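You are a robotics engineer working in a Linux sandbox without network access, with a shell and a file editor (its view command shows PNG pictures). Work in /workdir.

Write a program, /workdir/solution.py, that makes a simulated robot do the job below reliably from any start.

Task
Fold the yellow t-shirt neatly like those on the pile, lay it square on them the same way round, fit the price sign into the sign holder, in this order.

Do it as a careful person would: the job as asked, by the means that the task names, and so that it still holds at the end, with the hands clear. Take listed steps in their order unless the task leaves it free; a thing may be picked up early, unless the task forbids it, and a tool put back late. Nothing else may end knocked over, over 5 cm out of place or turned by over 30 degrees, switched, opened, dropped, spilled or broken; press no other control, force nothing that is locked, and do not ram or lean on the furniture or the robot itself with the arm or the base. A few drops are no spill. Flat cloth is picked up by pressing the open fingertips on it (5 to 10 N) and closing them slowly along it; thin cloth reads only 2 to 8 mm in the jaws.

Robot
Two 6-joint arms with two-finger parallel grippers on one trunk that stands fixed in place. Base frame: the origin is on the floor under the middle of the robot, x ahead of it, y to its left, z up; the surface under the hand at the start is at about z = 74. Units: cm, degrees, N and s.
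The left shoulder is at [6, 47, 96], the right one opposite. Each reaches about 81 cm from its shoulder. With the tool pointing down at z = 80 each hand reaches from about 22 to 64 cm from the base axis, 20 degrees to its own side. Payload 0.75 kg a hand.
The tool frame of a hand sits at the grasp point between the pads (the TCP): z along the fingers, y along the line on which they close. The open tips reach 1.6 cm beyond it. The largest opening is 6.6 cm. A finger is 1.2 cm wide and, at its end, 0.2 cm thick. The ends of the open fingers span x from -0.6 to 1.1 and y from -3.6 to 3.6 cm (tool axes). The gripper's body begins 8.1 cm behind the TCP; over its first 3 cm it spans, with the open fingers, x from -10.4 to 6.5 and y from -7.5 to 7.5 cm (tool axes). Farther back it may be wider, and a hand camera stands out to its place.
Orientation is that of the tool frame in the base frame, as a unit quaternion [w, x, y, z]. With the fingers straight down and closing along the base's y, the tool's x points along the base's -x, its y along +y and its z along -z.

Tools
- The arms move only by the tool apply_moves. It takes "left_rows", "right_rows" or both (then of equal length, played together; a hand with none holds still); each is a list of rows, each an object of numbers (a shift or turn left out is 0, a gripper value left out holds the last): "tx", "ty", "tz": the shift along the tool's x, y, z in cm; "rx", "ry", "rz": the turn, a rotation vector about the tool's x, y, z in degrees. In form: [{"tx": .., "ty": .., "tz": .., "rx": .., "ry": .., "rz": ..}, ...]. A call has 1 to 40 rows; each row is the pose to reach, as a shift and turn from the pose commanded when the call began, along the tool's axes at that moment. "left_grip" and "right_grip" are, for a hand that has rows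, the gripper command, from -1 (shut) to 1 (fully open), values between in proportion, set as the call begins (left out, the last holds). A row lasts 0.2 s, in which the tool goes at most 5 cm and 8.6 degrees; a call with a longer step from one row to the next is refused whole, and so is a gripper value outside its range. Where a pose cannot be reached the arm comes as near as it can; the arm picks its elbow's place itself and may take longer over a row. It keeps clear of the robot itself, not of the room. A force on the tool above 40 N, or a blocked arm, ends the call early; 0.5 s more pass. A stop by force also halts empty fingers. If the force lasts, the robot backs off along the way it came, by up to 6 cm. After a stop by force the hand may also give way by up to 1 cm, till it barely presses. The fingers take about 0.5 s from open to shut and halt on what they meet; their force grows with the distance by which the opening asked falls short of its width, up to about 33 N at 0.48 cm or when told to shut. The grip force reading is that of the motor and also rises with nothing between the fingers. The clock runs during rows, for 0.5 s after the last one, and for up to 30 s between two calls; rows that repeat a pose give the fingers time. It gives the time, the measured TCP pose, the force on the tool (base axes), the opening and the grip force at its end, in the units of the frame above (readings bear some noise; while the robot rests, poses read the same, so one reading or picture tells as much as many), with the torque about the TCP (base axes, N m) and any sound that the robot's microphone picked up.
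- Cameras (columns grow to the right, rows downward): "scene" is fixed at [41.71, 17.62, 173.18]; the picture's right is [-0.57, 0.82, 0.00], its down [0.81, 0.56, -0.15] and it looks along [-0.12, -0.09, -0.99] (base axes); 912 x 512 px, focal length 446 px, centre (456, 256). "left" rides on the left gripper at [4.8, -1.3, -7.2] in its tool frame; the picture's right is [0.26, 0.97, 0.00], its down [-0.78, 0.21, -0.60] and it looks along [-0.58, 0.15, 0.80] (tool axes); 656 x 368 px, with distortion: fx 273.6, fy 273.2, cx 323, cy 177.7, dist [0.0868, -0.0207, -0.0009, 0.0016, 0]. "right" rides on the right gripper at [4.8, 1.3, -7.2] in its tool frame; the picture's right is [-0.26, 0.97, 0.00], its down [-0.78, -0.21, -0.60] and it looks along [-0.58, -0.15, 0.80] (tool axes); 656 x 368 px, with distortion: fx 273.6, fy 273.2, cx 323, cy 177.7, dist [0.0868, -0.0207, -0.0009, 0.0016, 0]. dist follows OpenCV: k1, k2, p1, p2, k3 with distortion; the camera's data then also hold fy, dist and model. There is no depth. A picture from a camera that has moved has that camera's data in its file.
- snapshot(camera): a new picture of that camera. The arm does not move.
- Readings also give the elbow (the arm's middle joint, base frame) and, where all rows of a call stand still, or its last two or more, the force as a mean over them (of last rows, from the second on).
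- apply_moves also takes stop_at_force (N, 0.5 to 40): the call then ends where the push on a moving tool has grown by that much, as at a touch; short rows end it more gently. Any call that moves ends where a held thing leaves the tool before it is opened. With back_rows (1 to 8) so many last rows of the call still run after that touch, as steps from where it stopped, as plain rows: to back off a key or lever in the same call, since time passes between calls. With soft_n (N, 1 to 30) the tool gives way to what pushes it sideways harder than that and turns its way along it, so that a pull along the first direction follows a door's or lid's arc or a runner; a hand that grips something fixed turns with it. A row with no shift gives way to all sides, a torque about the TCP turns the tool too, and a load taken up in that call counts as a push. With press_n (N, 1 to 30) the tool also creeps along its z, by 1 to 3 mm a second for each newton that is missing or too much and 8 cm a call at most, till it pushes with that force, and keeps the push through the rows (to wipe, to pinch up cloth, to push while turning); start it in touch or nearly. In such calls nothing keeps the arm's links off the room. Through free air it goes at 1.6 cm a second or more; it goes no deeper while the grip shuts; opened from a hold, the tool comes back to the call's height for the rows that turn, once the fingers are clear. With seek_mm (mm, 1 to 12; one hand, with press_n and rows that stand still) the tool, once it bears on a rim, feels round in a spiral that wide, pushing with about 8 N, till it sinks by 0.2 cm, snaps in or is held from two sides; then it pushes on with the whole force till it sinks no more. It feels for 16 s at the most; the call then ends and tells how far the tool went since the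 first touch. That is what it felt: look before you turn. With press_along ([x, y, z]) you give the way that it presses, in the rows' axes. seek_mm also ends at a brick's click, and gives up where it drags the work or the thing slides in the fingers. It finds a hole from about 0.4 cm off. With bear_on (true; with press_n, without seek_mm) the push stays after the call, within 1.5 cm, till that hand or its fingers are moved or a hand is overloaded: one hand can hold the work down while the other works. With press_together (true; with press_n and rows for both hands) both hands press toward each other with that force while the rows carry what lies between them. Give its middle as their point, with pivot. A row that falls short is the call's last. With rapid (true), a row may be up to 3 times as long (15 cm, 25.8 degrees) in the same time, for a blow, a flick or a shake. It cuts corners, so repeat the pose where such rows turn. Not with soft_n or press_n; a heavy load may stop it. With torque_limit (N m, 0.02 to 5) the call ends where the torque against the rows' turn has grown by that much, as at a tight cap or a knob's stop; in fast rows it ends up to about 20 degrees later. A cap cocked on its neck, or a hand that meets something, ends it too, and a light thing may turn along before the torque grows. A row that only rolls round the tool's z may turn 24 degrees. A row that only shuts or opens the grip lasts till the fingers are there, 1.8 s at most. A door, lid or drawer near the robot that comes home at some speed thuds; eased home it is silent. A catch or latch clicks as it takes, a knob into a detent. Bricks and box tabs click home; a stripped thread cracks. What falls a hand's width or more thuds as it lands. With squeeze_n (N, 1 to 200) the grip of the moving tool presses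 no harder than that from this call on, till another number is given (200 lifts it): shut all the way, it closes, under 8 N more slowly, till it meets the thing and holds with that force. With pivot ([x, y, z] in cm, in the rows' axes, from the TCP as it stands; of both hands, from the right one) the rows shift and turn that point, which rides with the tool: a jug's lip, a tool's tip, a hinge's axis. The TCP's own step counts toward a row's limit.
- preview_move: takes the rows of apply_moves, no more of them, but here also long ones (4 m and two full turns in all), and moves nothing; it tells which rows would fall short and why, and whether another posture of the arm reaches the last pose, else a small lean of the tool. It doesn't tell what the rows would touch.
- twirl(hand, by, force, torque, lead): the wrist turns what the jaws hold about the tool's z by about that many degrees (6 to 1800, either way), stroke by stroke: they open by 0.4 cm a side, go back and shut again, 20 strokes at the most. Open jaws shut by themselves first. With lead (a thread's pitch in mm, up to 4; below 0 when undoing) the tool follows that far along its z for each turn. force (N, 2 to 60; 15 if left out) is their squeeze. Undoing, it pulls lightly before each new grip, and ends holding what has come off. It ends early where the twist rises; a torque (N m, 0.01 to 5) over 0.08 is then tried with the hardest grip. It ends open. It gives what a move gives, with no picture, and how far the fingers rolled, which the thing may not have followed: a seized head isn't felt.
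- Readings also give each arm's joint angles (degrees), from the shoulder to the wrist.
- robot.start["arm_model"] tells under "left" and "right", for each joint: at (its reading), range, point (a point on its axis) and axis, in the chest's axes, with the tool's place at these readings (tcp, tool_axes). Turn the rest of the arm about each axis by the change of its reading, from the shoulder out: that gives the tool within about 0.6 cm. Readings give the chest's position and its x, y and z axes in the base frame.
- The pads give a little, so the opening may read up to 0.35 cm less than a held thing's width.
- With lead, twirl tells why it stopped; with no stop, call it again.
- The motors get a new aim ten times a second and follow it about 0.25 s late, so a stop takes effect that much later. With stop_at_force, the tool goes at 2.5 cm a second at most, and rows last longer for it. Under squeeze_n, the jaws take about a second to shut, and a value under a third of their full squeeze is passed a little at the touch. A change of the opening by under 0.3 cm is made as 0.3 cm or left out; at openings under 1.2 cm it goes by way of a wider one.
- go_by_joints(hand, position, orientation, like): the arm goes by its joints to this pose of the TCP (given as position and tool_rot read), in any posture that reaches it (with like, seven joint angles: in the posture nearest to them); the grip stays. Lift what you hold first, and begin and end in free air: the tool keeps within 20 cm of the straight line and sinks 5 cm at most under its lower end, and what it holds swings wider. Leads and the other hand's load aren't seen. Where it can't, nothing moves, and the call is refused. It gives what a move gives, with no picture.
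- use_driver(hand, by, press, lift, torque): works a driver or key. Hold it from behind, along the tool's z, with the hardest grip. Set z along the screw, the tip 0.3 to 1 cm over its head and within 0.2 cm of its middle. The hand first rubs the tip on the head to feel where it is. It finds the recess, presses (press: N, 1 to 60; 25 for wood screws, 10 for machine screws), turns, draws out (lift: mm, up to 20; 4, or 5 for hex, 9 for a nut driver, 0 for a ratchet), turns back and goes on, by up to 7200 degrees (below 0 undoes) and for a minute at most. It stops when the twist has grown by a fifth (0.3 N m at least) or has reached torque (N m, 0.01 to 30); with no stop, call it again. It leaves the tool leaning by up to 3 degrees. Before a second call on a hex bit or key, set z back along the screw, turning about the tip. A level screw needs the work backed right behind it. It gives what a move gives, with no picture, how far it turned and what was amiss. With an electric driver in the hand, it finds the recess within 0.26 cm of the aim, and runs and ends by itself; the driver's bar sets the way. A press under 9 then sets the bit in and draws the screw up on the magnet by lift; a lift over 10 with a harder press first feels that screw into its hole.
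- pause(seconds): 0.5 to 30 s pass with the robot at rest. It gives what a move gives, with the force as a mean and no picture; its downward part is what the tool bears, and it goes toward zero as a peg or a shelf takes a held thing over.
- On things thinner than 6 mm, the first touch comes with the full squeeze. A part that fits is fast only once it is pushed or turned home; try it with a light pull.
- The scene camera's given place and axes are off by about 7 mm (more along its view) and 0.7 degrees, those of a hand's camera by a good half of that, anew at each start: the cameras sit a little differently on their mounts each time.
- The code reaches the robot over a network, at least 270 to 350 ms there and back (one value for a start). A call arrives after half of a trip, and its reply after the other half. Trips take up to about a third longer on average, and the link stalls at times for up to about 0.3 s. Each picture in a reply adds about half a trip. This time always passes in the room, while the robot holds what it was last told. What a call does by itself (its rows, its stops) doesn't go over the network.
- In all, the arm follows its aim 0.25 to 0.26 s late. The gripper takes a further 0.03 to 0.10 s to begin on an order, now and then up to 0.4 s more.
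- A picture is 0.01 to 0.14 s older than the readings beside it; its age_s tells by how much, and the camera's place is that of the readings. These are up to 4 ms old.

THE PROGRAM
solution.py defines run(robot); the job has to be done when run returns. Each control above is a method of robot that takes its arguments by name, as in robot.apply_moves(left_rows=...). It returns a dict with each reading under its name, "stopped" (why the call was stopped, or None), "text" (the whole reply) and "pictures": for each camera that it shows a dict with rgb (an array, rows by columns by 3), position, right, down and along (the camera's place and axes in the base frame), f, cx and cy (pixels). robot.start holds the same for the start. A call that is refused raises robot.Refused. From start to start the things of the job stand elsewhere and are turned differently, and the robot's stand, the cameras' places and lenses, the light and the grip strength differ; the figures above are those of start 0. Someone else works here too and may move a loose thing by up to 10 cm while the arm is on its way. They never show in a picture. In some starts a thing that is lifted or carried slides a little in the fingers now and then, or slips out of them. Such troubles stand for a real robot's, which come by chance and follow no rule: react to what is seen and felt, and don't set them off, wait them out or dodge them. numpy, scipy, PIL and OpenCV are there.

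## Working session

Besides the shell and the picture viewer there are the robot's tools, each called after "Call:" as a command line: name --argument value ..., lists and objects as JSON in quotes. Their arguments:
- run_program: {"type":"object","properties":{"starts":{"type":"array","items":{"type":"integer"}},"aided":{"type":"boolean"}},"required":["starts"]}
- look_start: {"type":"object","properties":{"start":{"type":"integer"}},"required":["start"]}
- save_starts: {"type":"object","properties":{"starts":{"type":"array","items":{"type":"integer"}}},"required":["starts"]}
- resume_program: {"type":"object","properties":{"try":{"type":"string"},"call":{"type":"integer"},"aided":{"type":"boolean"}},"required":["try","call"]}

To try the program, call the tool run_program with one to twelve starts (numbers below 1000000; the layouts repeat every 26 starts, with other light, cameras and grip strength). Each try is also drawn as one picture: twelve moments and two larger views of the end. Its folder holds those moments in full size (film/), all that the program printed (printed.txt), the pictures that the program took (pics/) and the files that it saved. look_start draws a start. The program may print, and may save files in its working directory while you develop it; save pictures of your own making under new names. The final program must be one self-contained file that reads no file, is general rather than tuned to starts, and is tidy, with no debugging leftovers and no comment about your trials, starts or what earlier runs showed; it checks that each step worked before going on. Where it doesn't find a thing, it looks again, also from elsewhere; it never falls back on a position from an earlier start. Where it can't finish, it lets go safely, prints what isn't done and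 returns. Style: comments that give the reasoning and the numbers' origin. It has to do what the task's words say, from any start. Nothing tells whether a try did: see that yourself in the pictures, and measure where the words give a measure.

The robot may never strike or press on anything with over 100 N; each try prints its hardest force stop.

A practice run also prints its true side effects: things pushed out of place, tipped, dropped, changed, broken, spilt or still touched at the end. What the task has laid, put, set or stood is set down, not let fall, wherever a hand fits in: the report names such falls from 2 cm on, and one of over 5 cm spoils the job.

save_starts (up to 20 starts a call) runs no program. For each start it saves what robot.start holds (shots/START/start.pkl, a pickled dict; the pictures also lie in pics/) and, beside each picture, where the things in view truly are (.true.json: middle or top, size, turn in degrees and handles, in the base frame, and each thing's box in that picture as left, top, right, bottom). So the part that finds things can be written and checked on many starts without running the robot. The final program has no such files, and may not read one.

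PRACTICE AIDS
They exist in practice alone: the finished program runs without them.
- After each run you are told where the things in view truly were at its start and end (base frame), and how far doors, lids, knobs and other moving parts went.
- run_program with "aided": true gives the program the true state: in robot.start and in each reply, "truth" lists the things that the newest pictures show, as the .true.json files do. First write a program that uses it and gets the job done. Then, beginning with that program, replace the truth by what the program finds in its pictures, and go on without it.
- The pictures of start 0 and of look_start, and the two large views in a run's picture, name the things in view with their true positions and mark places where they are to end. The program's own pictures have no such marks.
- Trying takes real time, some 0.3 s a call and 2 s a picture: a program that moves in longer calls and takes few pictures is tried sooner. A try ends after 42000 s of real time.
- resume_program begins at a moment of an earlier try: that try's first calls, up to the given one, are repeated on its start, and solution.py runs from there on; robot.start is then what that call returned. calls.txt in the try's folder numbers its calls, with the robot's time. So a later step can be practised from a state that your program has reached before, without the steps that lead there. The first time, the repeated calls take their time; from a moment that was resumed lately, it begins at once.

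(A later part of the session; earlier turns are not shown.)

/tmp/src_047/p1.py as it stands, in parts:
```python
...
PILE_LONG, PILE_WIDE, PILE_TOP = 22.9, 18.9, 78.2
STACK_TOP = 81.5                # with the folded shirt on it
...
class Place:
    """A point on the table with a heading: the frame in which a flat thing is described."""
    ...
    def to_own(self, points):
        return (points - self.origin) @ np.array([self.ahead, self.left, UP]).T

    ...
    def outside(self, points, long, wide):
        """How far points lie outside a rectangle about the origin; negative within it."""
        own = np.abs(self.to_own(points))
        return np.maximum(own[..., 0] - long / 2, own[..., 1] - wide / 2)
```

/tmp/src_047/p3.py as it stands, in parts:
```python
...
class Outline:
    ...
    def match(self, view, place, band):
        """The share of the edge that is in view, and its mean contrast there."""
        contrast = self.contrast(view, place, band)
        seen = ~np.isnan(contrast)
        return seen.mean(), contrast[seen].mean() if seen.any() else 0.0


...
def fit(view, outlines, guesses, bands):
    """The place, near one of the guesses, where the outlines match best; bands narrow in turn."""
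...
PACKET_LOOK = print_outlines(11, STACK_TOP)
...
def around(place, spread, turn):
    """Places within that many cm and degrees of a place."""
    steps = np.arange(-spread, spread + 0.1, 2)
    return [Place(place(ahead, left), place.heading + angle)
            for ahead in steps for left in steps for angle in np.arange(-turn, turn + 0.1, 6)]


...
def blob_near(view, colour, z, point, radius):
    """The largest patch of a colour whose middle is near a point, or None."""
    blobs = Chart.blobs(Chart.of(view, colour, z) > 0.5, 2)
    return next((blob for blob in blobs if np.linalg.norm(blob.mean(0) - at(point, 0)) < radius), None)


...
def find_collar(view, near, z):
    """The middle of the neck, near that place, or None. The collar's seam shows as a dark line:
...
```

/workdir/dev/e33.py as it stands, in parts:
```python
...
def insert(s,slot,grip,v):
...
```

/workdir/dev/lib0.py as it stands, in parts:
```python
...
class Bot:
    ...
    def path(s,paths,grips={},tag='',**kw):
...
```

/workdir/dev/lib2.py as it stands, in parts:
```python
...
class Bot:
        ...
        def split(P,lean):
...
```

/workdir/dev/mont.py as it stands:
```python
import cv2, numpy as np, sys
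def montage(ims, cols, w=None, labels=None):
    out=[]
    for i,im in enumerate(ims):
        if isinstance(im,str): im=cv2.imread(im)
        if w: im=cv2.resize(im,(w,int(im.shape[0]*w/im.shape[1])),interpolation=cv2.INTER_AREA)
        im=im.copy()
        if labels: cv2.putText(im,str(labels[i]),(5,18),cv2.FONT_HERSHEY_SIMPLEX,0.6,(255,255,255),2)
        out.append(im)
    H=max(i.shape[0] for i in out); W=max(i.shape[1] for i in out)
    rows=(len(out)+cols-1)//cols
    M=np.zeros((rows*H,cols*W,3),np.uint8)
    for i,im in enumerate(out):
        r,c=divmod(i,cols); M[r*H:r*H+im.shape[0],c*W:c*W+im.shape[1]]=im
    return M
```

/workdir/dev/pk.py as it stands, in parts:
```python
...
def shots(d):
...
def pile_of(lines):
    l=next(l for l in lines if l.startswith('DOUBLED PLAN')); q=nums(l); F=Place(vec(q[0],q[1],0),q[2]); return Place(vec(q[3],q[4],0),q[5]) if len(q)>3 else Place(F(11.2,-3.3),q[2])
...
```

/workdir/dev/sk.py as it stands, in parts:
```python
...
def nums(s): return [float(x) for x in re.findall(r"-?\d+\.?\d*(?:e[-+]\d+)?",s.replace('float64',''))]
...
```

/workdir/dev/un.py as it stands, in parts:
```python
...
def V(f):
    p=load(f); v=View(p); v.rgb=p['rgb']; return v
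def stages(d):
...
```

```bash
cd /workdir; cat dev/sz.py; python3 dev/sz.py 046 2>&1 | cut -c1-200; cat dev/np.py; python3 dev/np.py 046 043 2>&1 | cut -c1-200; ls runs/047_start235; cat src/e31.py 2>/dev/null || cat dev/e31.py
```

```text
"""sz.py RUNS: outline sizes of the packet (and of the bare pile) from pictures"""
import sys; sys.path.insert(0,'/workdir/dev')
from un import *
def outline(v,P,z):
    g=np.stack(np.meshgrid(np.arange(-17,17,.1),np.arange(-16,16,.1),z,indexing='ij'),-1)[:,:,0]
    m=ndimage.binary_opening(ndimage.binary_fill_holes(v.sample('cloth',P.to_base(g))>.5),iterations=3)
    lab,_=ndimage.label(m); k=np.bincount(lab[100:240,100:220].ravel())[1:].argmax()+1
    return g[lab==k][:,:2]
def line(o):
    lo,hi=o.min(0),o.max(0); R=cv2.minAreaRect(o.astype(np.float32)); a=(R[2]+45)%90-45; d=sorted(R[1])
    cut=lambda x:o[np.abs(o[:,0]-x)<.3][:,1]
    return 'near %5.1f far %4.1f right %5.1f left %4.1f | L %.1f W %.1f | rect %.1f x %.1f turn %3.0f fill %.2f |'%(lo[0],hi[0],lo[1],hi[1],*(hi-lo),d[1],d[0],a,len(o)*.01/d[0]/d[1])+' '.join('%5.1f..%4.1f'%(cut(x).min(),cut(x).max()) for x in(-7.5,0,6.5) if len(cut(x)))
if __name__=='__main__':
  for run in sys.argv[1:]:
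    for d in sorted(glob.glob(f'/workdir/runs/{run}_start*'),key=lambda d:int(d.split('start')[1])):
        n=d.split('start')[1].rjust(3)
        if os.path.exists(d+'/log.txt'):
            lines,get=shots(d)
            try: P=pile_of(lines)
            except StopIteration: continue
            v=get('^STATE first') or get('^STATE laid')
        else:
            S=stages(d)
            if 'packet' not in S: continue
            P=Place(*S['pile']); v=V(S['packet'])
            if os.environ.get('BARE'): print(run,n,'bare',line(outline(V(S['bare']),P,77)))
        if v: print(run,n,line(outline(v,P,79.5)))
046 210 near -12.6 far 11.6 right  -9.6 left 10.0 | L 24.2 W 19.6 | rect 24.2 x 19.6 turn   0 fill 0.92 | -8.8.. 9.6  -9.4.. 9.9  -9.6..10.0
046 212 near -12.0 far 11.2 right  -8.8 left 10.3 | L 23.2 W 19.1 | rect 22.8 x 19.2 turn   2 fill 0.91 | -8.1.. 9.9  -8.1..10.1  -8.7..10.3
046 213 near -11.7 far  5.9 right  -9.6 left 11.7 | L 17.6 W 21.3 | rect 21.3 x 17.3 turn   2 fill 0.90 | -8.6..10.0  -9.4..11.1
046 216 near -12.2 far 11.6 right  -9.8 left 10.3 | L 23.8 W 20.1 | rect 23.6 x 20.1 turn   2 fill 0.90 | -9.8..10.1  -9.3..10.3  -9.4..10.2
046 217 near -10.8 far 11.6 right  -9.8 left 10.1 | L 22.4 W 19.9 | rect 22.3 x 20.0 turn   1 fill 0.90 | -8.7.. 9.6  -8.9.. 9.9  -9.4..10.1
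046 221 near -12.9 far 11.4 right -10.0 left 10.6 | L 24.3 W 20.6 | rect 24.2 x 20.6 turn   1 fill 0.84 | -8.8..10.4  -8.5..10.5  -9.5..10.6
046 224 near -12.9 far 10.4 right  -6.5 left 10.5 | L 23.3 W 17.0 | rect 23.2 x 16.9 turn   1 fill 0.71 | -5.8..10.4  -4.3..10.3  -3.0.. 9.9
046 225 near -11.6 far 11.5 right  -9.5 left 11.1 | L 23.1 W 20.6 | rect 23.1 x 20.6 turn   0 fill 0.90 | -9.0.. 9.6  -9.2..10.8  -9.4..11.1
046 226 near -11.3 far 11.8 right -10.7 left  9.6 | L 23.1 W 20.3 | rect 22.6 x 20.6 turn  -2 fill 0.77 |-10.7.. 9.5 -10.4.. 9.6  -2.6.. 9.3
046 227 near -13.3 far 11.4 right  -9.9 left 10.2 | L 24.7 W 20.1 | rect 24.6 x 19.3 turn   4 fill 0.92 | -9.9.. 9.0  -9.6.. 9.5  -8.9..10.2
046 231 near -12.5 far 11.0 right -10.2 left 10.0 | L 23.5 W 20.2 | rect 23.5 x 19.4 turn   4 fill 0.79 |-10.2.. 9.0  -9.4.. 9.8  -3.1.. 9.9
046 233 near -11.3 far 11.5 right -10.0 left 10.9 | L 22.8 W 20.9 | rect 23.1 x 20.6 turn   3 fill 0.82 | -9.6.. 8.7  -9.9..10.1  -5.4..10.8
import glob,re,sys
def nums(s): return [float(x) for x in re.findall(r'-?\d+\.?\d*',s)]
rows=[]
for f in sorted(sum([glob.glob(f'runs/{r}_*/log.txt') for r in sys.argv[1:]],[])):
    L=open(f).read().split('\n')
    for i,l in enumerate(L):
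        if l.startswith('HELD AT'):
            gl=[x for x in L[:i] if x.startswith('GRIP left')]; gr=[x for x in L[:i] if x.startswith('GRIP right')]
            d=[k for k,x in enumerate(L[:i]) if x.startswith('DOUBLED PLAN')][-1]
            sl=[x for x in L[:d] if x.startswith('GRIP left')][-1]; sr=[x for x in L[:d] if x.startswith('GRIP right')][-1]
            nl=len([x for x in L[d:i] if x.startswith('GRIP left')])
            db=[x for x in L[d:i] if x.startswith('DOUBLED (')][-1]
            rel=[x for x in L[i:] if x.startswith('   REL')]
            pk=[x for x in L[i:] if x.startswith('PACKET')]
            h=nums(l.split('{')[0])+[0]*9
            print(f[5:8],f[14:-8].ljust(3),'seam %.2f %.2f'%(nums(sl)[-2],nums(sr)[-2]),'near %.2f x%d far %.2f'%(nums(gl[-1])[-2],nl,nums(gr[-1])[-2]),'at %.1f %.1f z%.1f pile %.1f %.1f'%(*h[:3],*h[6:8]),'dbl',nums(db)[6:9],nums(rel[0])[10:] if rel else '')
            break
043 157 seam 0.34 0.31 near 0.34 x2 far 0.26 at 5.7 -8.2 z78.4 pile -8.0 -3.9 dbl [-2.51, 0.93, -0.36] [-7.7, -9.1, 12.0, -7.3, 12.6, 7.7, -10.2, 9.1, 82.6]
043 158 seam 0.23 0.29 near 0.29 x1 far 0.33 at 2.5 -8.4 z79.8 pile -9.3 -5.5 dbl [-0.22, -0.37, -4.43] [-9.6, -8.3, 8.8, -10.0, 8.8, 9.2, -12.4, 8.5, 81.6]
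043 160 seam 0.34 0.31 near 0.41 x1 far 0.31 at 2.2 -8.6 z79.4 pile -8.8 -3.8 dbl [-0.16, 1.29, 4.21] [-11.0, -8.2, 8.1, -11.0, 9.4, 9.0, -10.7, 8.3, 81.3]
043 161 seam 0.27 0.21 near 0.30 x1 far 0.27 at 2.7 -8.1 z79.2 pile -9.2 -3.3 dbl [-0.61, 1.49, -1.9] [-10.4, -8.1, 8.6, -8.8, 9.4, 9.8, -11.4, 6.6, 81.9]
043 169 seam 0.34 0.30 near 0.29 x1 far 0.40 at 2.4 -8.0 z79.3 pile -9.7 -3.1 dbl [-0.58, 1.61, -2.77] [-9.5, -8.6, 10.1, -9.0, 11.0, 8.6, -10.2, 7.3, 82.1]
043 172 seam 0.29 0.35 near 0.29 x1 far 0.31 at 2.4 -8.4 z79.6 pile -8.6 -5.5 dbl [0.18, -0.54, 0.49] [-10.1, -6.9, 10.1, -6.7, 9.9, 8.1, -11.3, 8.5, 82.2]
043 173 seam 0.30 0.32 near 0.32 x1 far 0.38 at 2.7 -7.7 z79.0 pile -8.8 -5.0 dbl [-0.08, -0.58, -2.44] [-9.7, -8.0, 9.3, -8.2, 9.2, 11.4, -11.6, 8.8, 82.3]
043 174 seam 0.29 0.20 near 0.16 x2 far 0.53 at 3.4 -8.2 z78.1 pile -8.9 -2.5 dbl [-0.63, 2.44, -5.29] [-8.2, -7.6, 9.0, -9.0, 11.8, 9.4, -10.1, 6.4, 82.2]
043 175 seam 0.32 0.21 near 0.29 x1 far 0.36 at 1.8 -8.5 z79.3 pile -9.5 -3.3 dbl [0.19, 1.9, -3.72] [-9.8, -8.4, 7.5, -9.7, 8.6, 8.8, -12.8, 9.2, 81.8]
043 180 seam 0.26 0.30 near 0.20 x1 far 0.40 at 2.4 -8.2 z79.1 pile -9.5 -2.7 dbl [-0.83, 2.01, 1.53] [-9.0, -6.8, 10.1, -8.1, 13.7, 6.4, -9.0, 5.1, 83.4]
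043 181 seam 0.32 0.28 near 0.24 x1 far 0.44 at 2.1 -7.9 z78.6 pile -9.6 -3.2 dbl [-0.36, 1.28, -1.41] 
043 199 seam 0.35 0.30 near 0.19 x1 far 0.38 at 1.8 -8.2 z78.2 pile -9.6 -3.7 dbl [-0.26, 1.11, 0.29] [-10.2, -7.3, 11.2, -5.2, 10.4, 10.0, -11.0, 7.2, 81.9]
046 210 seam 0.24 0.35 near 0.35 x1 far 0.38 at 3.0 -8.1 z79.7 pile -8.9 -4.0 dbl [-0.25, 0.83, -4.84] [-8.9, -7.8, 11.5, -8.6, 10.8, 9.5, -10.3, 7.9, 82.1]
046 212 seam 0.30 0.30 near 0.44 x1 far 0.41 at 2.6 -8.1 z79.2 pile -9.7 -2.8 dbl [-0.77, 1.92, -4.2] [-10.6, -8.2, 10.4, -9.1, 9.9, 8.4, -11.8, 7.4, 81.5]
046 213 seam 0.26 0.20 near 0.26 x3 far 0.29 at 4.1 -7.9 z79.1 pile -7.9 -5.3 dbl [-0.38, -0.58, -5.43] [-7.4, -8.7, 11.8, -8.3, 12.4, 8.5, -9.1, 6.0, 82.4]
046 216 seam 0.36 0.24 near 0.32 x1 far 0.29 at 2.9 -8.2 z78.7 pile -9.1 -3.2 dbl [-0.91, 1.57, 1.03] [-9.6, -8.4, 11.4, -6.3, 10.5, 7.9, -11.1, 8.6, 82.9]
046 217 seam 0.32 0.32 near 0.32 x1 far 0.35 at 3.1 -8.3 z78.9 pile -8.5 -3.8 dbl [-0.39, 1.18, -0.37] [-9.2, -8.4, 9.5, -8.4, 10.3, 7.5, -10.3, 7.3, 82.8]
046 221 seam 0.27 0.31 near 0.27 x1 far 0.39 at 4.3 -8.1 z79.5 pile -10.0 -3.1 dbl [-2.27, 1.97, -10.04] [-8.9, -7.9, 11.2, -5.9, 9.2, 9.2, -12.5, 7.8, 82.2]
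046 224 seam 0.30 0.23 near 0.29 x1 far 0.32 at 2.5 -8.4 z79.4 pile -9.2 -2.9 dbl [-0.74, 2.01, 2.15] [-10.0, -8.6, 9.5, -9.0, 8.5, 8.9, -12.4, 8.9, 81.9]
046 225 seam 0.32 0.34 near 0.32 x1 far 0.38 at 2.9 -7.8 z79.1 pile -9.2 -4.3 dbl [-0.61, 0.18, -3.03] [-9.8, -8.1, 9.0, -8.2, 9.4, 10.9, -11.5, 8.8, 81.6]
046 226 seam 0.29 0.19 near 0.32 x1 far 0.38 at 2.9 -8.3 z78.9 pile -9.0 -3.3 dbl [-0.77, 1.61, 0.97] [-9.9, -9.0, 8.6, -9.3, 11.6, 8.2, -10.2, 9.0, 81.7]
046 227 seam 0.30 0.30 near 0.35 x1 far 0.38 at 2.9 -8.2 z79.3 pile -9.1 -3.7 dbl [-0.59, 1.17, -2.05] [-8.7, -9.3, 10.5, -8.0, 9.9, 10.0, -11.6, 7.3, 81.8]
046 231 seam 0.27 0.30 near 0.30 x1 far 0.27 at 2.9 -8.0 z78.5 pile -9.3 -3.7 dbl [-0.77, 1.01, -2.1] [-9.6, -8.6, 8.3, -10.2, 10.2, 9.4, -11.9, 8.3, 82.4]
046 233 seam 0.27 0.30 near 0.30 x1 far 0.30 at 3.0 -8.3 z78.8 pile -8.7 -3.9 dbl [-0.29, 1.02, -2.02] [-9.8, -8.9, 10.8, -8.4, 10.2, 10.2, -10.8, 7.5, 82.3]
calls.txt
film
film.png
pics
printed.txt
solution.py
un.pkl

Job.inspect=lambda s:None
Job.peek=lambda s:None
def main(robot): _run(robot)
```

```bash
cd /workdir; cat src/dev.py; cat dev/pk.py; cat dev/un.py; cat mk.sh
```

```text
import time, pickle, sys
_F=open('log.txt','w'); _T0=time.time(); _N=[0]
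def log(*a): print(*[np.round(x,2) if isinstance(x,(np.ndarray,float)) else x for x in a],file=_F,flush=True)
Place.__repr__=lambda s:'(%.1f %.1f h%.1f)'%(s.origin[0],s.origin[1],s.heading)
def _note(s,hands):
    L=s.reply; f=sys._getframe(1)
    while isinstance(f.f_locals.get('self'),Arms) and f.f_code.co_name not in('park',): f=f.f_back
    extra=[l[:150] for l in L['text'].split('\n') if l and not l.startswith(('clock','left_','right_','chest','stops so far')) and 'joints allow' not in l]
    log(f"[{_N[0]} {f.f_code.co_name} t={L['clock']} w={time.time()-_T0:.0f}]",' | '.join(f"{h[0]} {np.round(L[h+'_position'],1)} e{np.round(s.lag(h),1)} F{np.round(L[h+'_ft_force']).astype(int)} o{L[h+'_opening']} g{L[h+'_grip_force']} q{np.round(L[h+'_joint angles'][3:]).astype(int)}" for h in hands),extra or '')
Arms.note=_note
def balls(q): return np.array([(0,0,.8,q[0]),(0,0,-2,q[1]),(0,0,-5,q[2])]+[(0,y,-q[3],q[4]) for y in np.linspace(-q[5],q[5],5)]+[(-q[6],y,-q[7],q[8]) for y in(-1,1)]+[(-5,0,-11,q[9]),(q[10],0,-q[11],q[12])]+[(0,0,-z,q[13]) for z in(13,16,19,22)])
BS=[balls([.8,1.5,2.2,9.5,2,5.5,8.2,8.5,2.5,2,4.5,9,2,3.]),balls([0.8,1.2,2.1,8.4,1.5,5.1,8.4,11.,1.2,1.9,4.2,9.,1.7,4.9])]
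def gap(a,b):
    return min((np.linalg.norm((a[0]+a[1].apply(B[:,:3]))[:,None]-(b[0]+b[1].apply(B[:,:3])),axis=-1)-B[:,3][:,None]-B[:,3]).min() for B in BS)
_play=Arms.play
def play(self,rows,*a,**k):
    for h,p in rows.items():
        m=min(posture(h,*q)[0] for q in p)
        if m<0: log('   REACH',_N[0]+1,h,round(m,1))
    n=len(next(iter(rows.values()))); g=[gap(*[rows[h][i] if h in rows else self.aimed[h] for h in HANDS]) for i in range(0,n,2)]
    if min(g)<1: log('   GAP',_N[0]+1,round(min(g),1),int(np.argmin(g))*2,n)
    return _play(self,rows,*a,**k)
Arms.play=play
TRUTH={}
class Spy:
    def __init__(s,r): s.r=r; s.start=r.start; s.Refused=r.Refused; s.keep(r.start); s.saved=[]; s.last=r.start
    def keep(s,res):
        T={}
        for t in res.get('truth') or []: T.setdefault(t['name'],[]).append(t)
        TRUTH.update(T); return T
    def __getattr__(s,k):
        def f(**a):
            res=getattr(s.r,k)(**a); _N[0]+=1
            if 'left_position' in res: s.last=res
            if k=='snapshot':
                T=s.keep(res); s.saved.append({'n':_N[0],'camera':a['camera'],'truth':T,**{q:v for q,v in s.last.items() if q not in('pictures','truth','text')}}); pickle.dump(s.saved,open('snaps.pkl','wb'))
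                log('  snap',_N[0],a['camera'],*([('own',t['own_corners'],t['neck'],t['top_z']) for t in T.get('yellow t-shirt',[])] if a['camera']=='scene' else [(t['centre'],t['yaw'],t['tilt']) for t in T.get('price sign',[])]),*[(t['centre'][:2],t['yaw']+90) for t in T.get('folded yellow t-shirt',[])])
            return res
        return f
_run=run
def run(robot):
    try: main(Spy(robot))
    except Exception as e:
        import traceback; log(traceback.format_exc()); print('EXC',repr(e)[:200])
def cheat(self,spots,cloth):
    t=TRUTH.get('yellow t-shirt')
    if t:
        o=np.array(t[0]['own_corners'])*vec(1,1,0); log('TIPS %.1f %.1f'%(np.linalg.norm(spots['right']-o[2]),np.linalg.norm(spots['left']-o[3])))
    return spots
Job.cheat=cheat
def rel(P):
    t=TRUTH.get('yellow t-shirt')
    if not t: return
    t=t[0]; c=P.to_own(np.array(t['corners']))[:,:2]; c=c[np.argsort(np.arctan2(c[:,1],c[:,0]))]
    log('   REL',P.to_own(np.array(t['own_corners']+[t['neck']]))[:,:2].ravel().round(1).tolist(),c.ravel().round(1).tolist(),t['top_z'])
def state(j,tag,P=None):
    v=next(j.views()); log('STATE',tag,TRUTH.get('yellow t-shirt',[0])[0])
    if P: rel(P)
    return v
"""pk.py run "starts" [pattern] [scale]: bare pile and packet in the pile's frame, calibrated camera"""
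import sys,glob,re,json,numpy as np,cv2; sys.path.insert(0,'/workdir/dev')
from mont import montage
src=''.join(open(f'/workdir/src/p{i}.py').read() for i in(1,2,3)); log=lambda *a:None; exec(src)
def load(f):
    p=json.load(open(f[:-4]+'.json')); p['rgb']=cv2.imread(f)[...,::-1].copy(); return p
def nums(s): return [float(x) for x in re.findall(r'-?\d+\.?\d*(?:e[-+]?\d+)?',s)]
def shots(d):
    fs=sorted(glob.glob(d+'/pics/*_scene.png')); lines=open(d+'/log.txt').read().split('\n')
    cnt=np.cumsum([bool(re.match(r'  snap \d+ scene',l)) for l in lines]); off=len(fs)-1-cnt[-1]
    c=nums(next(l for l in lines if l.startswith('CAL'))); err=(np.array(c[1:4]),Rot.from_rotvec(c[4:7],degrees=True))
    def get(pat,k=0,dd=0):
        hits=[i for i,l in enumerate(lines) if re.search(pat,l)]
        if not hits or k>=len(hits): return None
        p=load(fs[cnt[hits[k]]+off+dd]); v=View(p,*err); v.rgb=p['rgb']; return v
    return lines,get
def rect(v,P,z,s,R=(16,16)):
    g=np.stack(np.meshgrid(np.arange(R[0],-R[0],-1/s),np.arange(R[1],-R[1],-1/s),z,indexing='ij'),-1)[:,:,0]
    uv=v.project(P.to_base(g)).astype(np.float32); im=cv2.remap(v.rgb,uv[...,0],uv[...,1],cv2.INTER_CUBIC)[...,::-1].copy()
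    for m,c in((0,(255,255,255)),(2.5,(0,0,255))):
        cv2.rectangle(im,(int((R[1]-9.45-m)*s),int((R[0]-11.45-m)*s)),(int((R[1]+9.45+m)*s),int((R[0]+11.45+m)*s)),c,1)
    return im
def pile_of(lines):
    l=next(l for l in lines if l.startswith('DOUBLED PLAN')); q=nums(l); F=Place(vec(q[0],q[1],0),q[2]); return Place(vec(q[3],q[4],0),q[5]) if len(q)>3 else Place(F(11.2,-3.3),q[2])
if __name__=='__main__':
    run=sys.argv[1]; pat=sys.argv[3] if len(sys.argv)>3 else '^STATE laid'; s=float(sys.argv[4]) if len(sys.argv)>4 else 11; L=[]
    for n in sys.argv[2].split():
        lines,get=shots(f'/workdir/runs/{run}_start{n}')
        try: P=pile_of(lines)
        except StopIteration: continue
        for p in pat.split(';'):
            v=get(p)
            if v: L.append((rect(v,P,77.5 if 'FLAT' in p else 79.8,s,(16,23 if 'DOUBLED' in p else 16)),n))
    cv2.imwrite('/workdir/view/a.jpg',montage([a for a,_ in L],int(sys.argv[5]) if len(sys.argv)>5 else 6,None,[b for _,b in L]))
"""un.py run "starts" what(flat,doubled,packet,end) [scale] [cols]: pictures of an unaided run in the pile's frame."""
import sys,glob,re,json,pickle,os,numpy as np,cv2; sys.path.insert(0,'/workdir/dev')
from mont import montage
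from pk import *
def V(f):
    p=load(f); v=View(p); v.rgb=p['rgb']; return v
def stages(d):
    if os.path.exists(d+'/un.pkl'): return pickle.load(open(d+'/un.pkl','rb'))
    fs=sorted(glob.glob(d+'/pics/*_scene.png')); num=[int(f.split('/')[-1][:3]) for f in fs]
    rights=[int(f.split('/')[-1][:3]) for f in glob.glob(d+'/pics/*_right.png')]
    gaps=[i for i in range(1,len(fs)) if num[i]-num[i-1]>=20 and not any(num[i-1]<r<num[i] for r in rights)]
    out={'end':fs[-1]}
    if gaps:
        g=gaps[0]; P=None
        for k in (g-2,g-3,g-1):
            P=find_pile(V(fs[k]))
            if P: break
        out.update(pile=(P.origin,P.heading),bare=fs[k],flat=fs[g])
        if len(gaps)>1: out['doubled']=fs[gaps[1]]
        if len(gaps)>2: out['packet']=fs[gaps[-1]]
    pickle.dump(out,open(d+'/un.pkl','wb')); return out
if __name__=='__main__':
    run=sys.argv[1]; s=float(sys.argv[4]) if len(sys.argv)>4 else 11; L=[]
    for n in sys.argv[2].split():
        S=stages(f'/workdir/runs/{run}_start{n}')
        for w in sys.argv[3].split(','):
            if w not in S or 'pile' not in S: continue
            P=Place(*S['pile']); v=V(S[w])
            if w=='flat': im=rect(v,Place(P(3,22),P.heading),74.5,s/2,(36,36))
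            else: im=rect(v,P,77.5 if w=='bare' else 79.8,s,(16,23 if w=='doubled' else 16))
            L.append((im,n))
    cv2.imwrite('/workdir/view/a.jpg',montage([a for a,_ in L],int(sys.argv[5]) if len(sys.argv)>5 else 6,None,[b for _,b in L]))
#!/bin/sh
cd /workdir; cat src/p1.py src/p2.py src/p3.py src/p4.py src/p5.py src/p6.py src/dev.py dev/$1.py > solution.py
```

```bash
cd /workdir; cat > dev/nt.py <<'E'
"""nt.py RUNS: numbers of the neatness check"""
import sys; sys.path.insert(0,'/workdir/dev')
from un import *
for run in sys.argv[1:]:
    for d in sorted(glob.glob(f'/workdir/runs/{run}_start*'),key=lambda d:int(d.split('start')[1])):
        n=d.split('start')[1].rjust(3); r=None
        if os.path.exists(d+'/log.txt'):
            lines,get=shots(d)
            try: P=pile_of(lines)
            except StopIteration: continue
            v=get('^STATE laid'); r=[nums(x) for x in lines if x.startswith('   REL')]
        else:
            S=stages(d)
            if 'packet' not in S: continue
            P=Place(*S['pile']); v=V(S['packet'])
        if not v: continue
        chest=fit(v,PACKET_LOOK,around(P,4,12),(2,1,.5)); seen,con=PACKET_LOOK[1].match(v,chest,1)
        out=[]
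        for z in (PILE_TOP+1,):
            cloth=blob_near(v,'cloth',z,P.origin,10); out.append(np.percentile(P.outside(cloth,PILE_LONG,PILE_WIDE),99.7))
        nk=find_collar(v,Place(chest(11),chest.heading),STACK_TOP-1)
        print(run,n,'chest',P.to_own(chest.origin)[:2].round(1),'%.0f'%(chest.heading-P.heading),'con %.2f'%con,'juts',np.round(out,1),'neck by print',P.to_own(chest(11))[:2].round(1),'by seam',nk and P.to_own(nk.origin)[:2].round(1),'true',r[0][8:10] if r else '', 'cam',P.to_own(v.position).round(0))
E
python3 dev/nt.py 046 047
```

```text
Traceback (most recent call last):
  File "/workdir/dev/nt.py", line 3, in <module>
    from un import *
  File "/workdir/dev/un.py", line 4, in <module>
    from pk import *
  File "/workdir/dev/pk.py", line 4, in <module>
    src=''.join(open(f'/workdir/src/p{i}.py').read() for i in(1,2,3)); log=lambda *a:None; exec(src)
                                                                                           ~~~~^^^^^
  File "<string>", line 11, in <module>
  File "/workdir/dev/nt.py", line 8, in <module>
    lines,get=shots(d)
              ^^^^^
NameError: name 'shots' is not defined
```

```bash
cd /workdir; python3 dev/un.py 047 "234 235 236 237 238 239 240 241 242 243 244 245" packet 11 4
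```

```text
Traceback (most recent call last):
  File "/workdir/dev/un.py", line 4, in <module>
    from pk import *
  File "/workdir/dev/pk.py", line 4, in <module>
    src=''.join(open(f'/workdir/src/p{i}.py').read() for i in(1,2,3)); log=lambda *a:None; exec(src)
                                                                                           ~~~~^^^^^
  File "<string>", line 11, in <module>
  File "/workdir/dev/nt.py", line 15, in <module>
    P=Place(*S['pile']); v=V(S['packet'])
      ^^^^^
NameError: name 'Place' is not defined. Did you mean: 'slice'?
```

View /workdir/view/a.jpg

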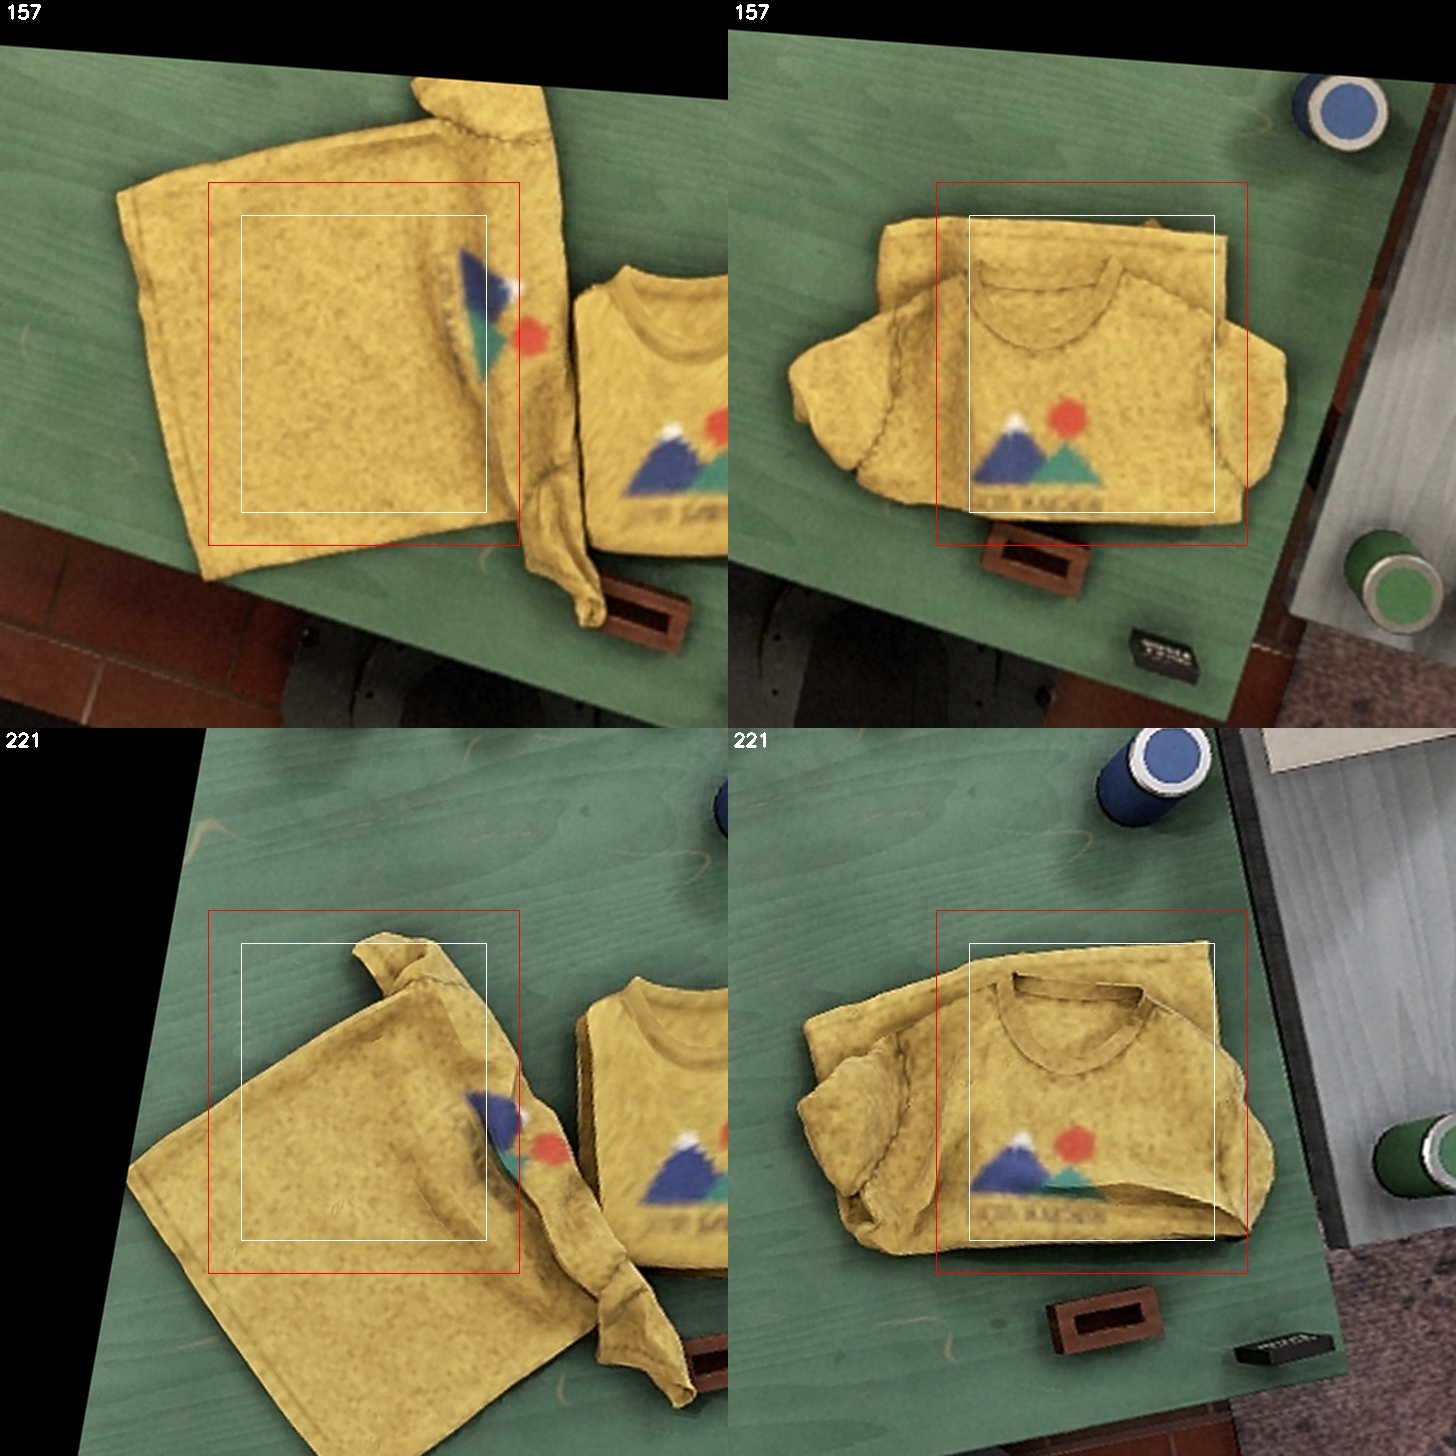

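```bash
cd /workdir; mv dev/nt.py dev/neat.py; rm -rf dev/__pycache__/nt.*; python3 dev/neat.py 046 047; python3 dev/un.py 047 "234 235 236 237 238 239 240 241 242 243 244 245" packet 11 4
```

```text
046 210 chest [-0.7  0.2] -4 con 0.74 juts [0.9] neck by print [10.2 -0.5] by seam [10.1  0.1] true [10.3, 0.2] cam [-32.  22. 170.]
046 212 chest [-0.8 -0.2] -4 con 0.54 juts [0.5] neck by print [10.2 -0.9] by seam None true [8.3, -1.7] cam [ -3.  34. 171.]
046 213 chest [ 0.4 -0.1] 3 con 0.69 juts [1.9] neck by print [11.4  0.4] by seam None true [12.5, -0.4] cam [  9.  21. 168.]
046 216 chest [-1.  -0.5] -0 con 0.57 juts [0.6] neck by print [10.  -0.5] by seam [9.6 1.1] true [9.3, 1.3] cam [ -2.  37. 171.]
046 217 chest [-0.5  0.8] 5 con 0.56 juts [0.4] neck by print [10.4  1.9] by seam [10.4  1.5] true [9.1, 1.3] cam [ 15.  34. 206.]
046 221 chest [-1.7 -0.1] -3 con 0.68 juts [1.] neck by print [ 9.3 -0.7] by seam [ 9.1 -0.7] true [8.5, -0.5] cam [-15.  40. 166.]
046 224 chest [-1.1 -0.9] -3 con 0.68 juts [1.1] neck by print [ 9.9 -1.4] by seam [ 9.7 -0.8] true [10.2, -0.8] cam [-20.   0. 173.]
046 225 chest [-0.1  0.4] -2 con 0.72 juts [1.6] neck by print [10.9 -0. ] by seam [10.7  0.6] true [9.8, 0.6] cam [ -3. -17. 194.]
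046 226 chest [-0.3 -0.6] -3 con 0.71 juts [1.] neck by print [10.7 -1.2] by seam [10.5 -1.4] true [9.6, -0.4] cam [  2.  10. 172.]
046 227 chest [-1.1  0.1] 1 con 0.66 juts [1.6] neck by print [9.9 0.3] by seam None true [9.4, -0.4] cam [-43.   4. 168.]
046 231 chest [-1.8  1.5] 5 con 0.72 juts [0.9] neck by print [9.2 2.4] by seam [8.8 2. ] true [7.8, 2.2] cam [  3.   7. 169.]
046 233 chest [0.1 0.9] -1 con 0.70 juts [1.1] neck by print [11.1  0.7] by seam [10.9  1.3] true [9.5, 1.1] cam [ -2.   1. 173.]
047 234 chest [-0.5  0.4] 5 con 0.70 juts [0.7] neck by print [10.5  1.3] by seam [10.4  0.1] true  cam [-42.  -8. 204.]
047 235 chest [0.3 1.5] -8 con 0.52 juts [1.5] neck by print [11.2 -0.1] by seam [10.1 -0.1] true  cam [ -3.  25. 172.]
047 236 chest [-1.3 -0.3] -2 con 0.60 juts [1.2] neck by print [ 9.7 -0.6] by seam [ 9.9 -0.2] true  cam [-35.   6. 172.]
047 237 chest [-0.2  0.6] -1 con 0.66 juts [0.3] neck by print [10.8  0.3] by seam [10.   0.2] true  cam [  6.   7. 174.]
047 238 chest [-0.   0.4] -2 con 0.65 juts [1.1] neck by print [11.   0.1] by seam [10.6  0.1] true  cam [  4.  28. 174.]
047 239 chest [-0.5  0.3] 2 con 0.70 juts [1.1] neck by print [10.5  0.6] by seam [10.3  0.8] true  cam [-20.  22. 175.]
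047 240 chest [ 0. -0.] -0 con 0.73 juts [1.2] neck by print [11.  -0.1] by seam [10.8 -0.1] true  cam [ 23.  16. 199.]
047 241 chest [-0.6  0.5] -1 con 0.56 juts [0.8] neck by print [10.4  0.4] by seam [9.8 0.4] true  cam [-42.  21. 170.]
047 242 chest [-1.8  1. ] 12 con 0.58 juts [2.] neck by print [8.9 3.2] by seam [8.9 2.2] true  cam [ 10.  34. 170.]
047 243 chest [-0.4 -0.2] 2 con 0.55 juts [1.4] neck by print [10.6  0.3] by seam [10.4 -0.9] true  cam [  7.  46. 206.]
047 244 chest [-2.8  1.6] 7 con 0.69 juts [2.1] neck by print [8.1 3. ] by seam [7.9 3. ] true  cam [  3.  11. 173.]
047 245 chest [-0.6 -0.4] 0 con 0.71 juts [0.9] neck by print [10.4 -0.3] by seam [10.  -0.5] true  cam [-28. -21. 168.]
```

View /workdir/view/a.jpg

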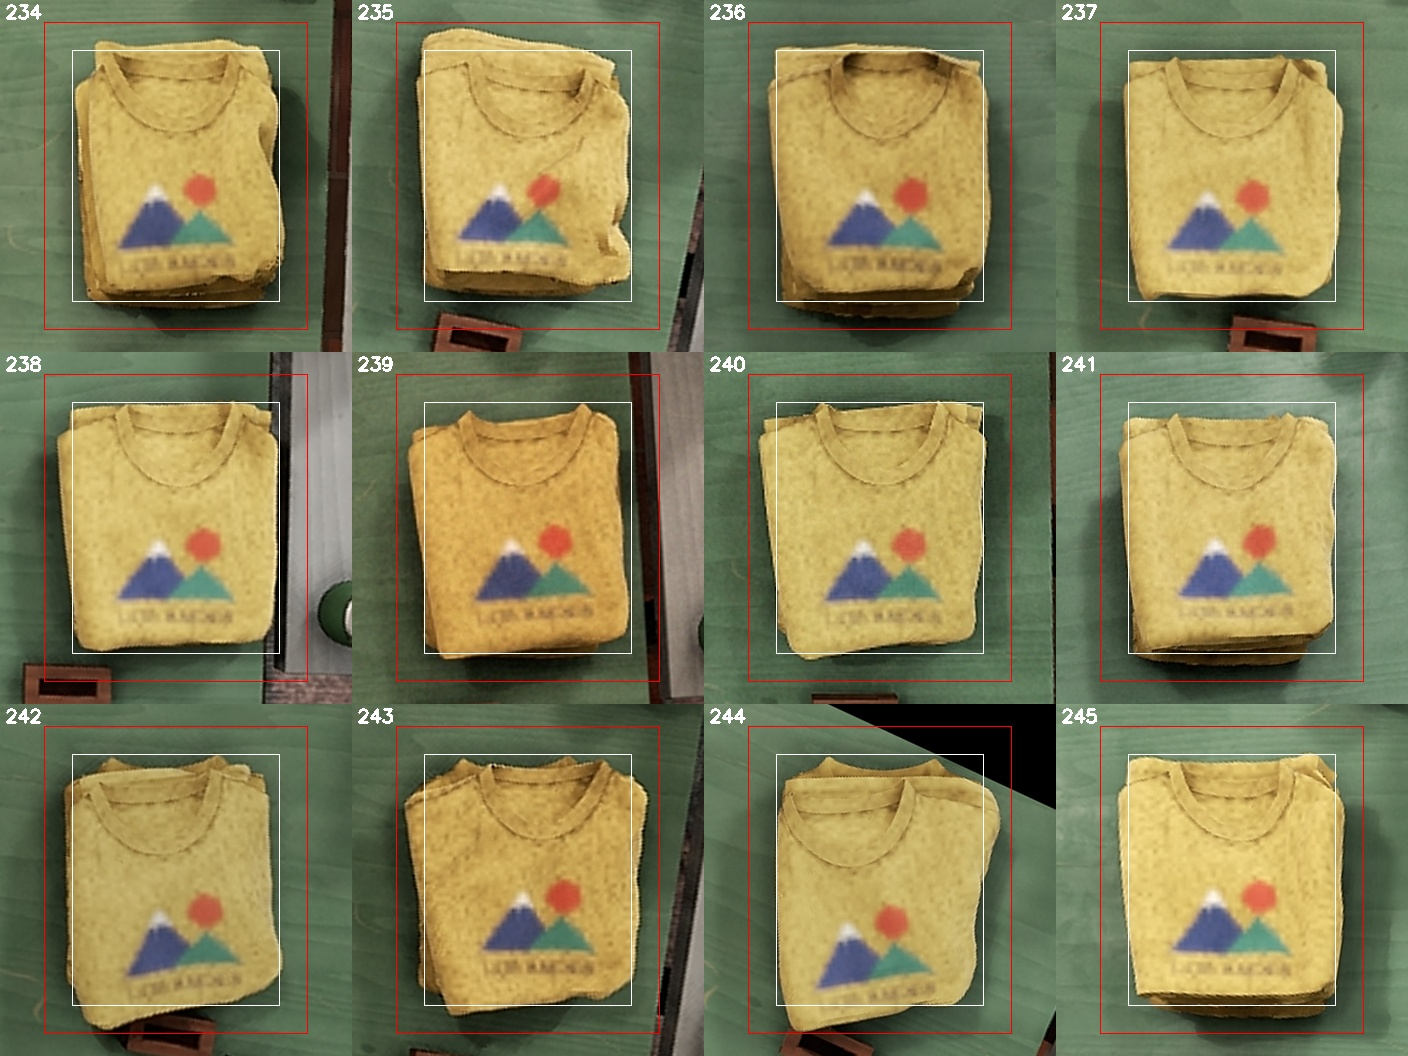

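```bash
cd /workdir; for n in 234 235 236 237 238 239 240 241 242 243 244 245; do echo -n "$n: "; ls runs/047_start$n/pics | grep png | sed 's/.png//; s/_scene/s/; s/_right/R/; s/_left/L/' | tr '\n' ' '; echo; done; cat dev/hh.py; python3 dev/un.py 047 "235 242 244 243" flat,doubled 11 4
```

```text
234: 000L 000R 000s 003s 006s 008s 010s 012s 017s 018s 019s 022R 025s 027s 037s 040s 050s 051s 054s 082s 084s 122s 124s 146s 170s 171s 173s 181s 182s 188R 194R 228R 
235: 000L 000R 000s 004s 007s 009s 011s 013s 018s 019s 020s 023R 033R 066s 067s 069s 079s 082s 091s 092s 094s 119s 121s 163s 165s 182s 206s 207s 209s 217s 218s 224R 229R 262R 
236: 000L 000R 000s 003s 006s 008s 010s 012s 017s 018s 019s 022R 025s 027s 037s 040s 050s 051s 054s 081s 083s 124s 126s 139s 163s 164s 166s 174s 176s 184s 185s 189R 192R 227R 
237: 000L 000R 000s 004s 007s 009s 011s 013s 018s 019s 020s 023R 026s 027s 029L 033s 043s 046s 055s 056s 059s 086s 088s 119s 121s 137s 147s 171s 172s 174s 182s 183s 189R 192R 226R 
238: 000L 000R 000s 003s 006s 008s 010s 012s 017s 018s 019s 022R 031R 065s 066s 067s 069L 073s 082s 085s 094s 095s 097s 121s 123s 155s 157s 170s 193s 194s 196s 204s 206s 214s 216s 224s 226s 234s 235s 241R 246R 279R 
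239: 000L 000R 000s 003s 006s 008s 010s 012s 017s 018s 019s 022R 032R 065s 066s 068s 078s 080s 089s 090s 092s 117s 119s 152s 154s 169s 193s 194s 196s 204s 205s 211R 216R 251R 
240: 000L 000R 000s 003s 006s 008s 010s 012s 017s 018s 019s 022R 025s 027s 037s 040s 050s 051s 054s 079s 082s 114s 116s 129s 153s 154s 156s 165s 166s 172R 178R 213R 
241: 000L 000R 000s 004s 007s 009s 011s 013s 018s 019s 020s 023R 026s 028s 038s 041s 051s 052s 055s 083s 085s 119s 121s 137s 149s 159s 183s 184s 186s 194s 195s 199R 204R 238R 
242: 000L 000R 000s 004s 007s 009s 011s 013s 018s 019s 020s 023R 026s 027s 029L 033s 043s 046s 056s 057s 060s 087s 089s 123s 125s 140s 164s 165s 167s 175s 176s 180R 183R 226s 230R 233R 265R 
243: 000L 000R 000s 004s 007s 009s 011s 013s 015s 019s 020s 021s 024R 027s 028s 030L 034s 044s 047s 057s 058s 061s 090s 092s 133s 135s 148s 172s 173s 179R 183R 215R 
244: 000L 000R 000s 003s 006s 008s 010s 012s 014s 018s 019s 020s 023R 026s 027s 029L 033s 043s 046s 074s 077s 112s 114s 127s 137s 147s 171s 172s 178R 184R 218R 
245: 000L 000R 000s 004s 007s 009s 011s 013s 018s 019s 020s 023R 026s 028s 038s 041s 071s 074s 109s 111s 124s 134s 158s 159s 165R 171R 206R 
"""hh.py run "starts": pictures between doubled and packet in the pile frame"""
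import sys; sys.path.insert(0,'/workdir/dev')
from un import *
L=[]
for n in sys.argv[2].split():
    d=f'/workdir/runs/{sys.argv[1]}_start{n}'; S=stages(d); P=Place(*S['pile']); fs=sorted(glob.glob(d+'/pics/*_scene.png'))
    i,j=fs.index(S['doubled']),fs.index(S['packet'])
    for f in [fs[i]]+fs[i+2:j]: L.append((rect(V(f),P,77,8,(20,28)),n+' '+f.split('/')[-1][:3]))
cv2.imwrite('/workdir/view/a.jpg',montage([a for a,_ in L],4,None,[b for _,b in L]))
```

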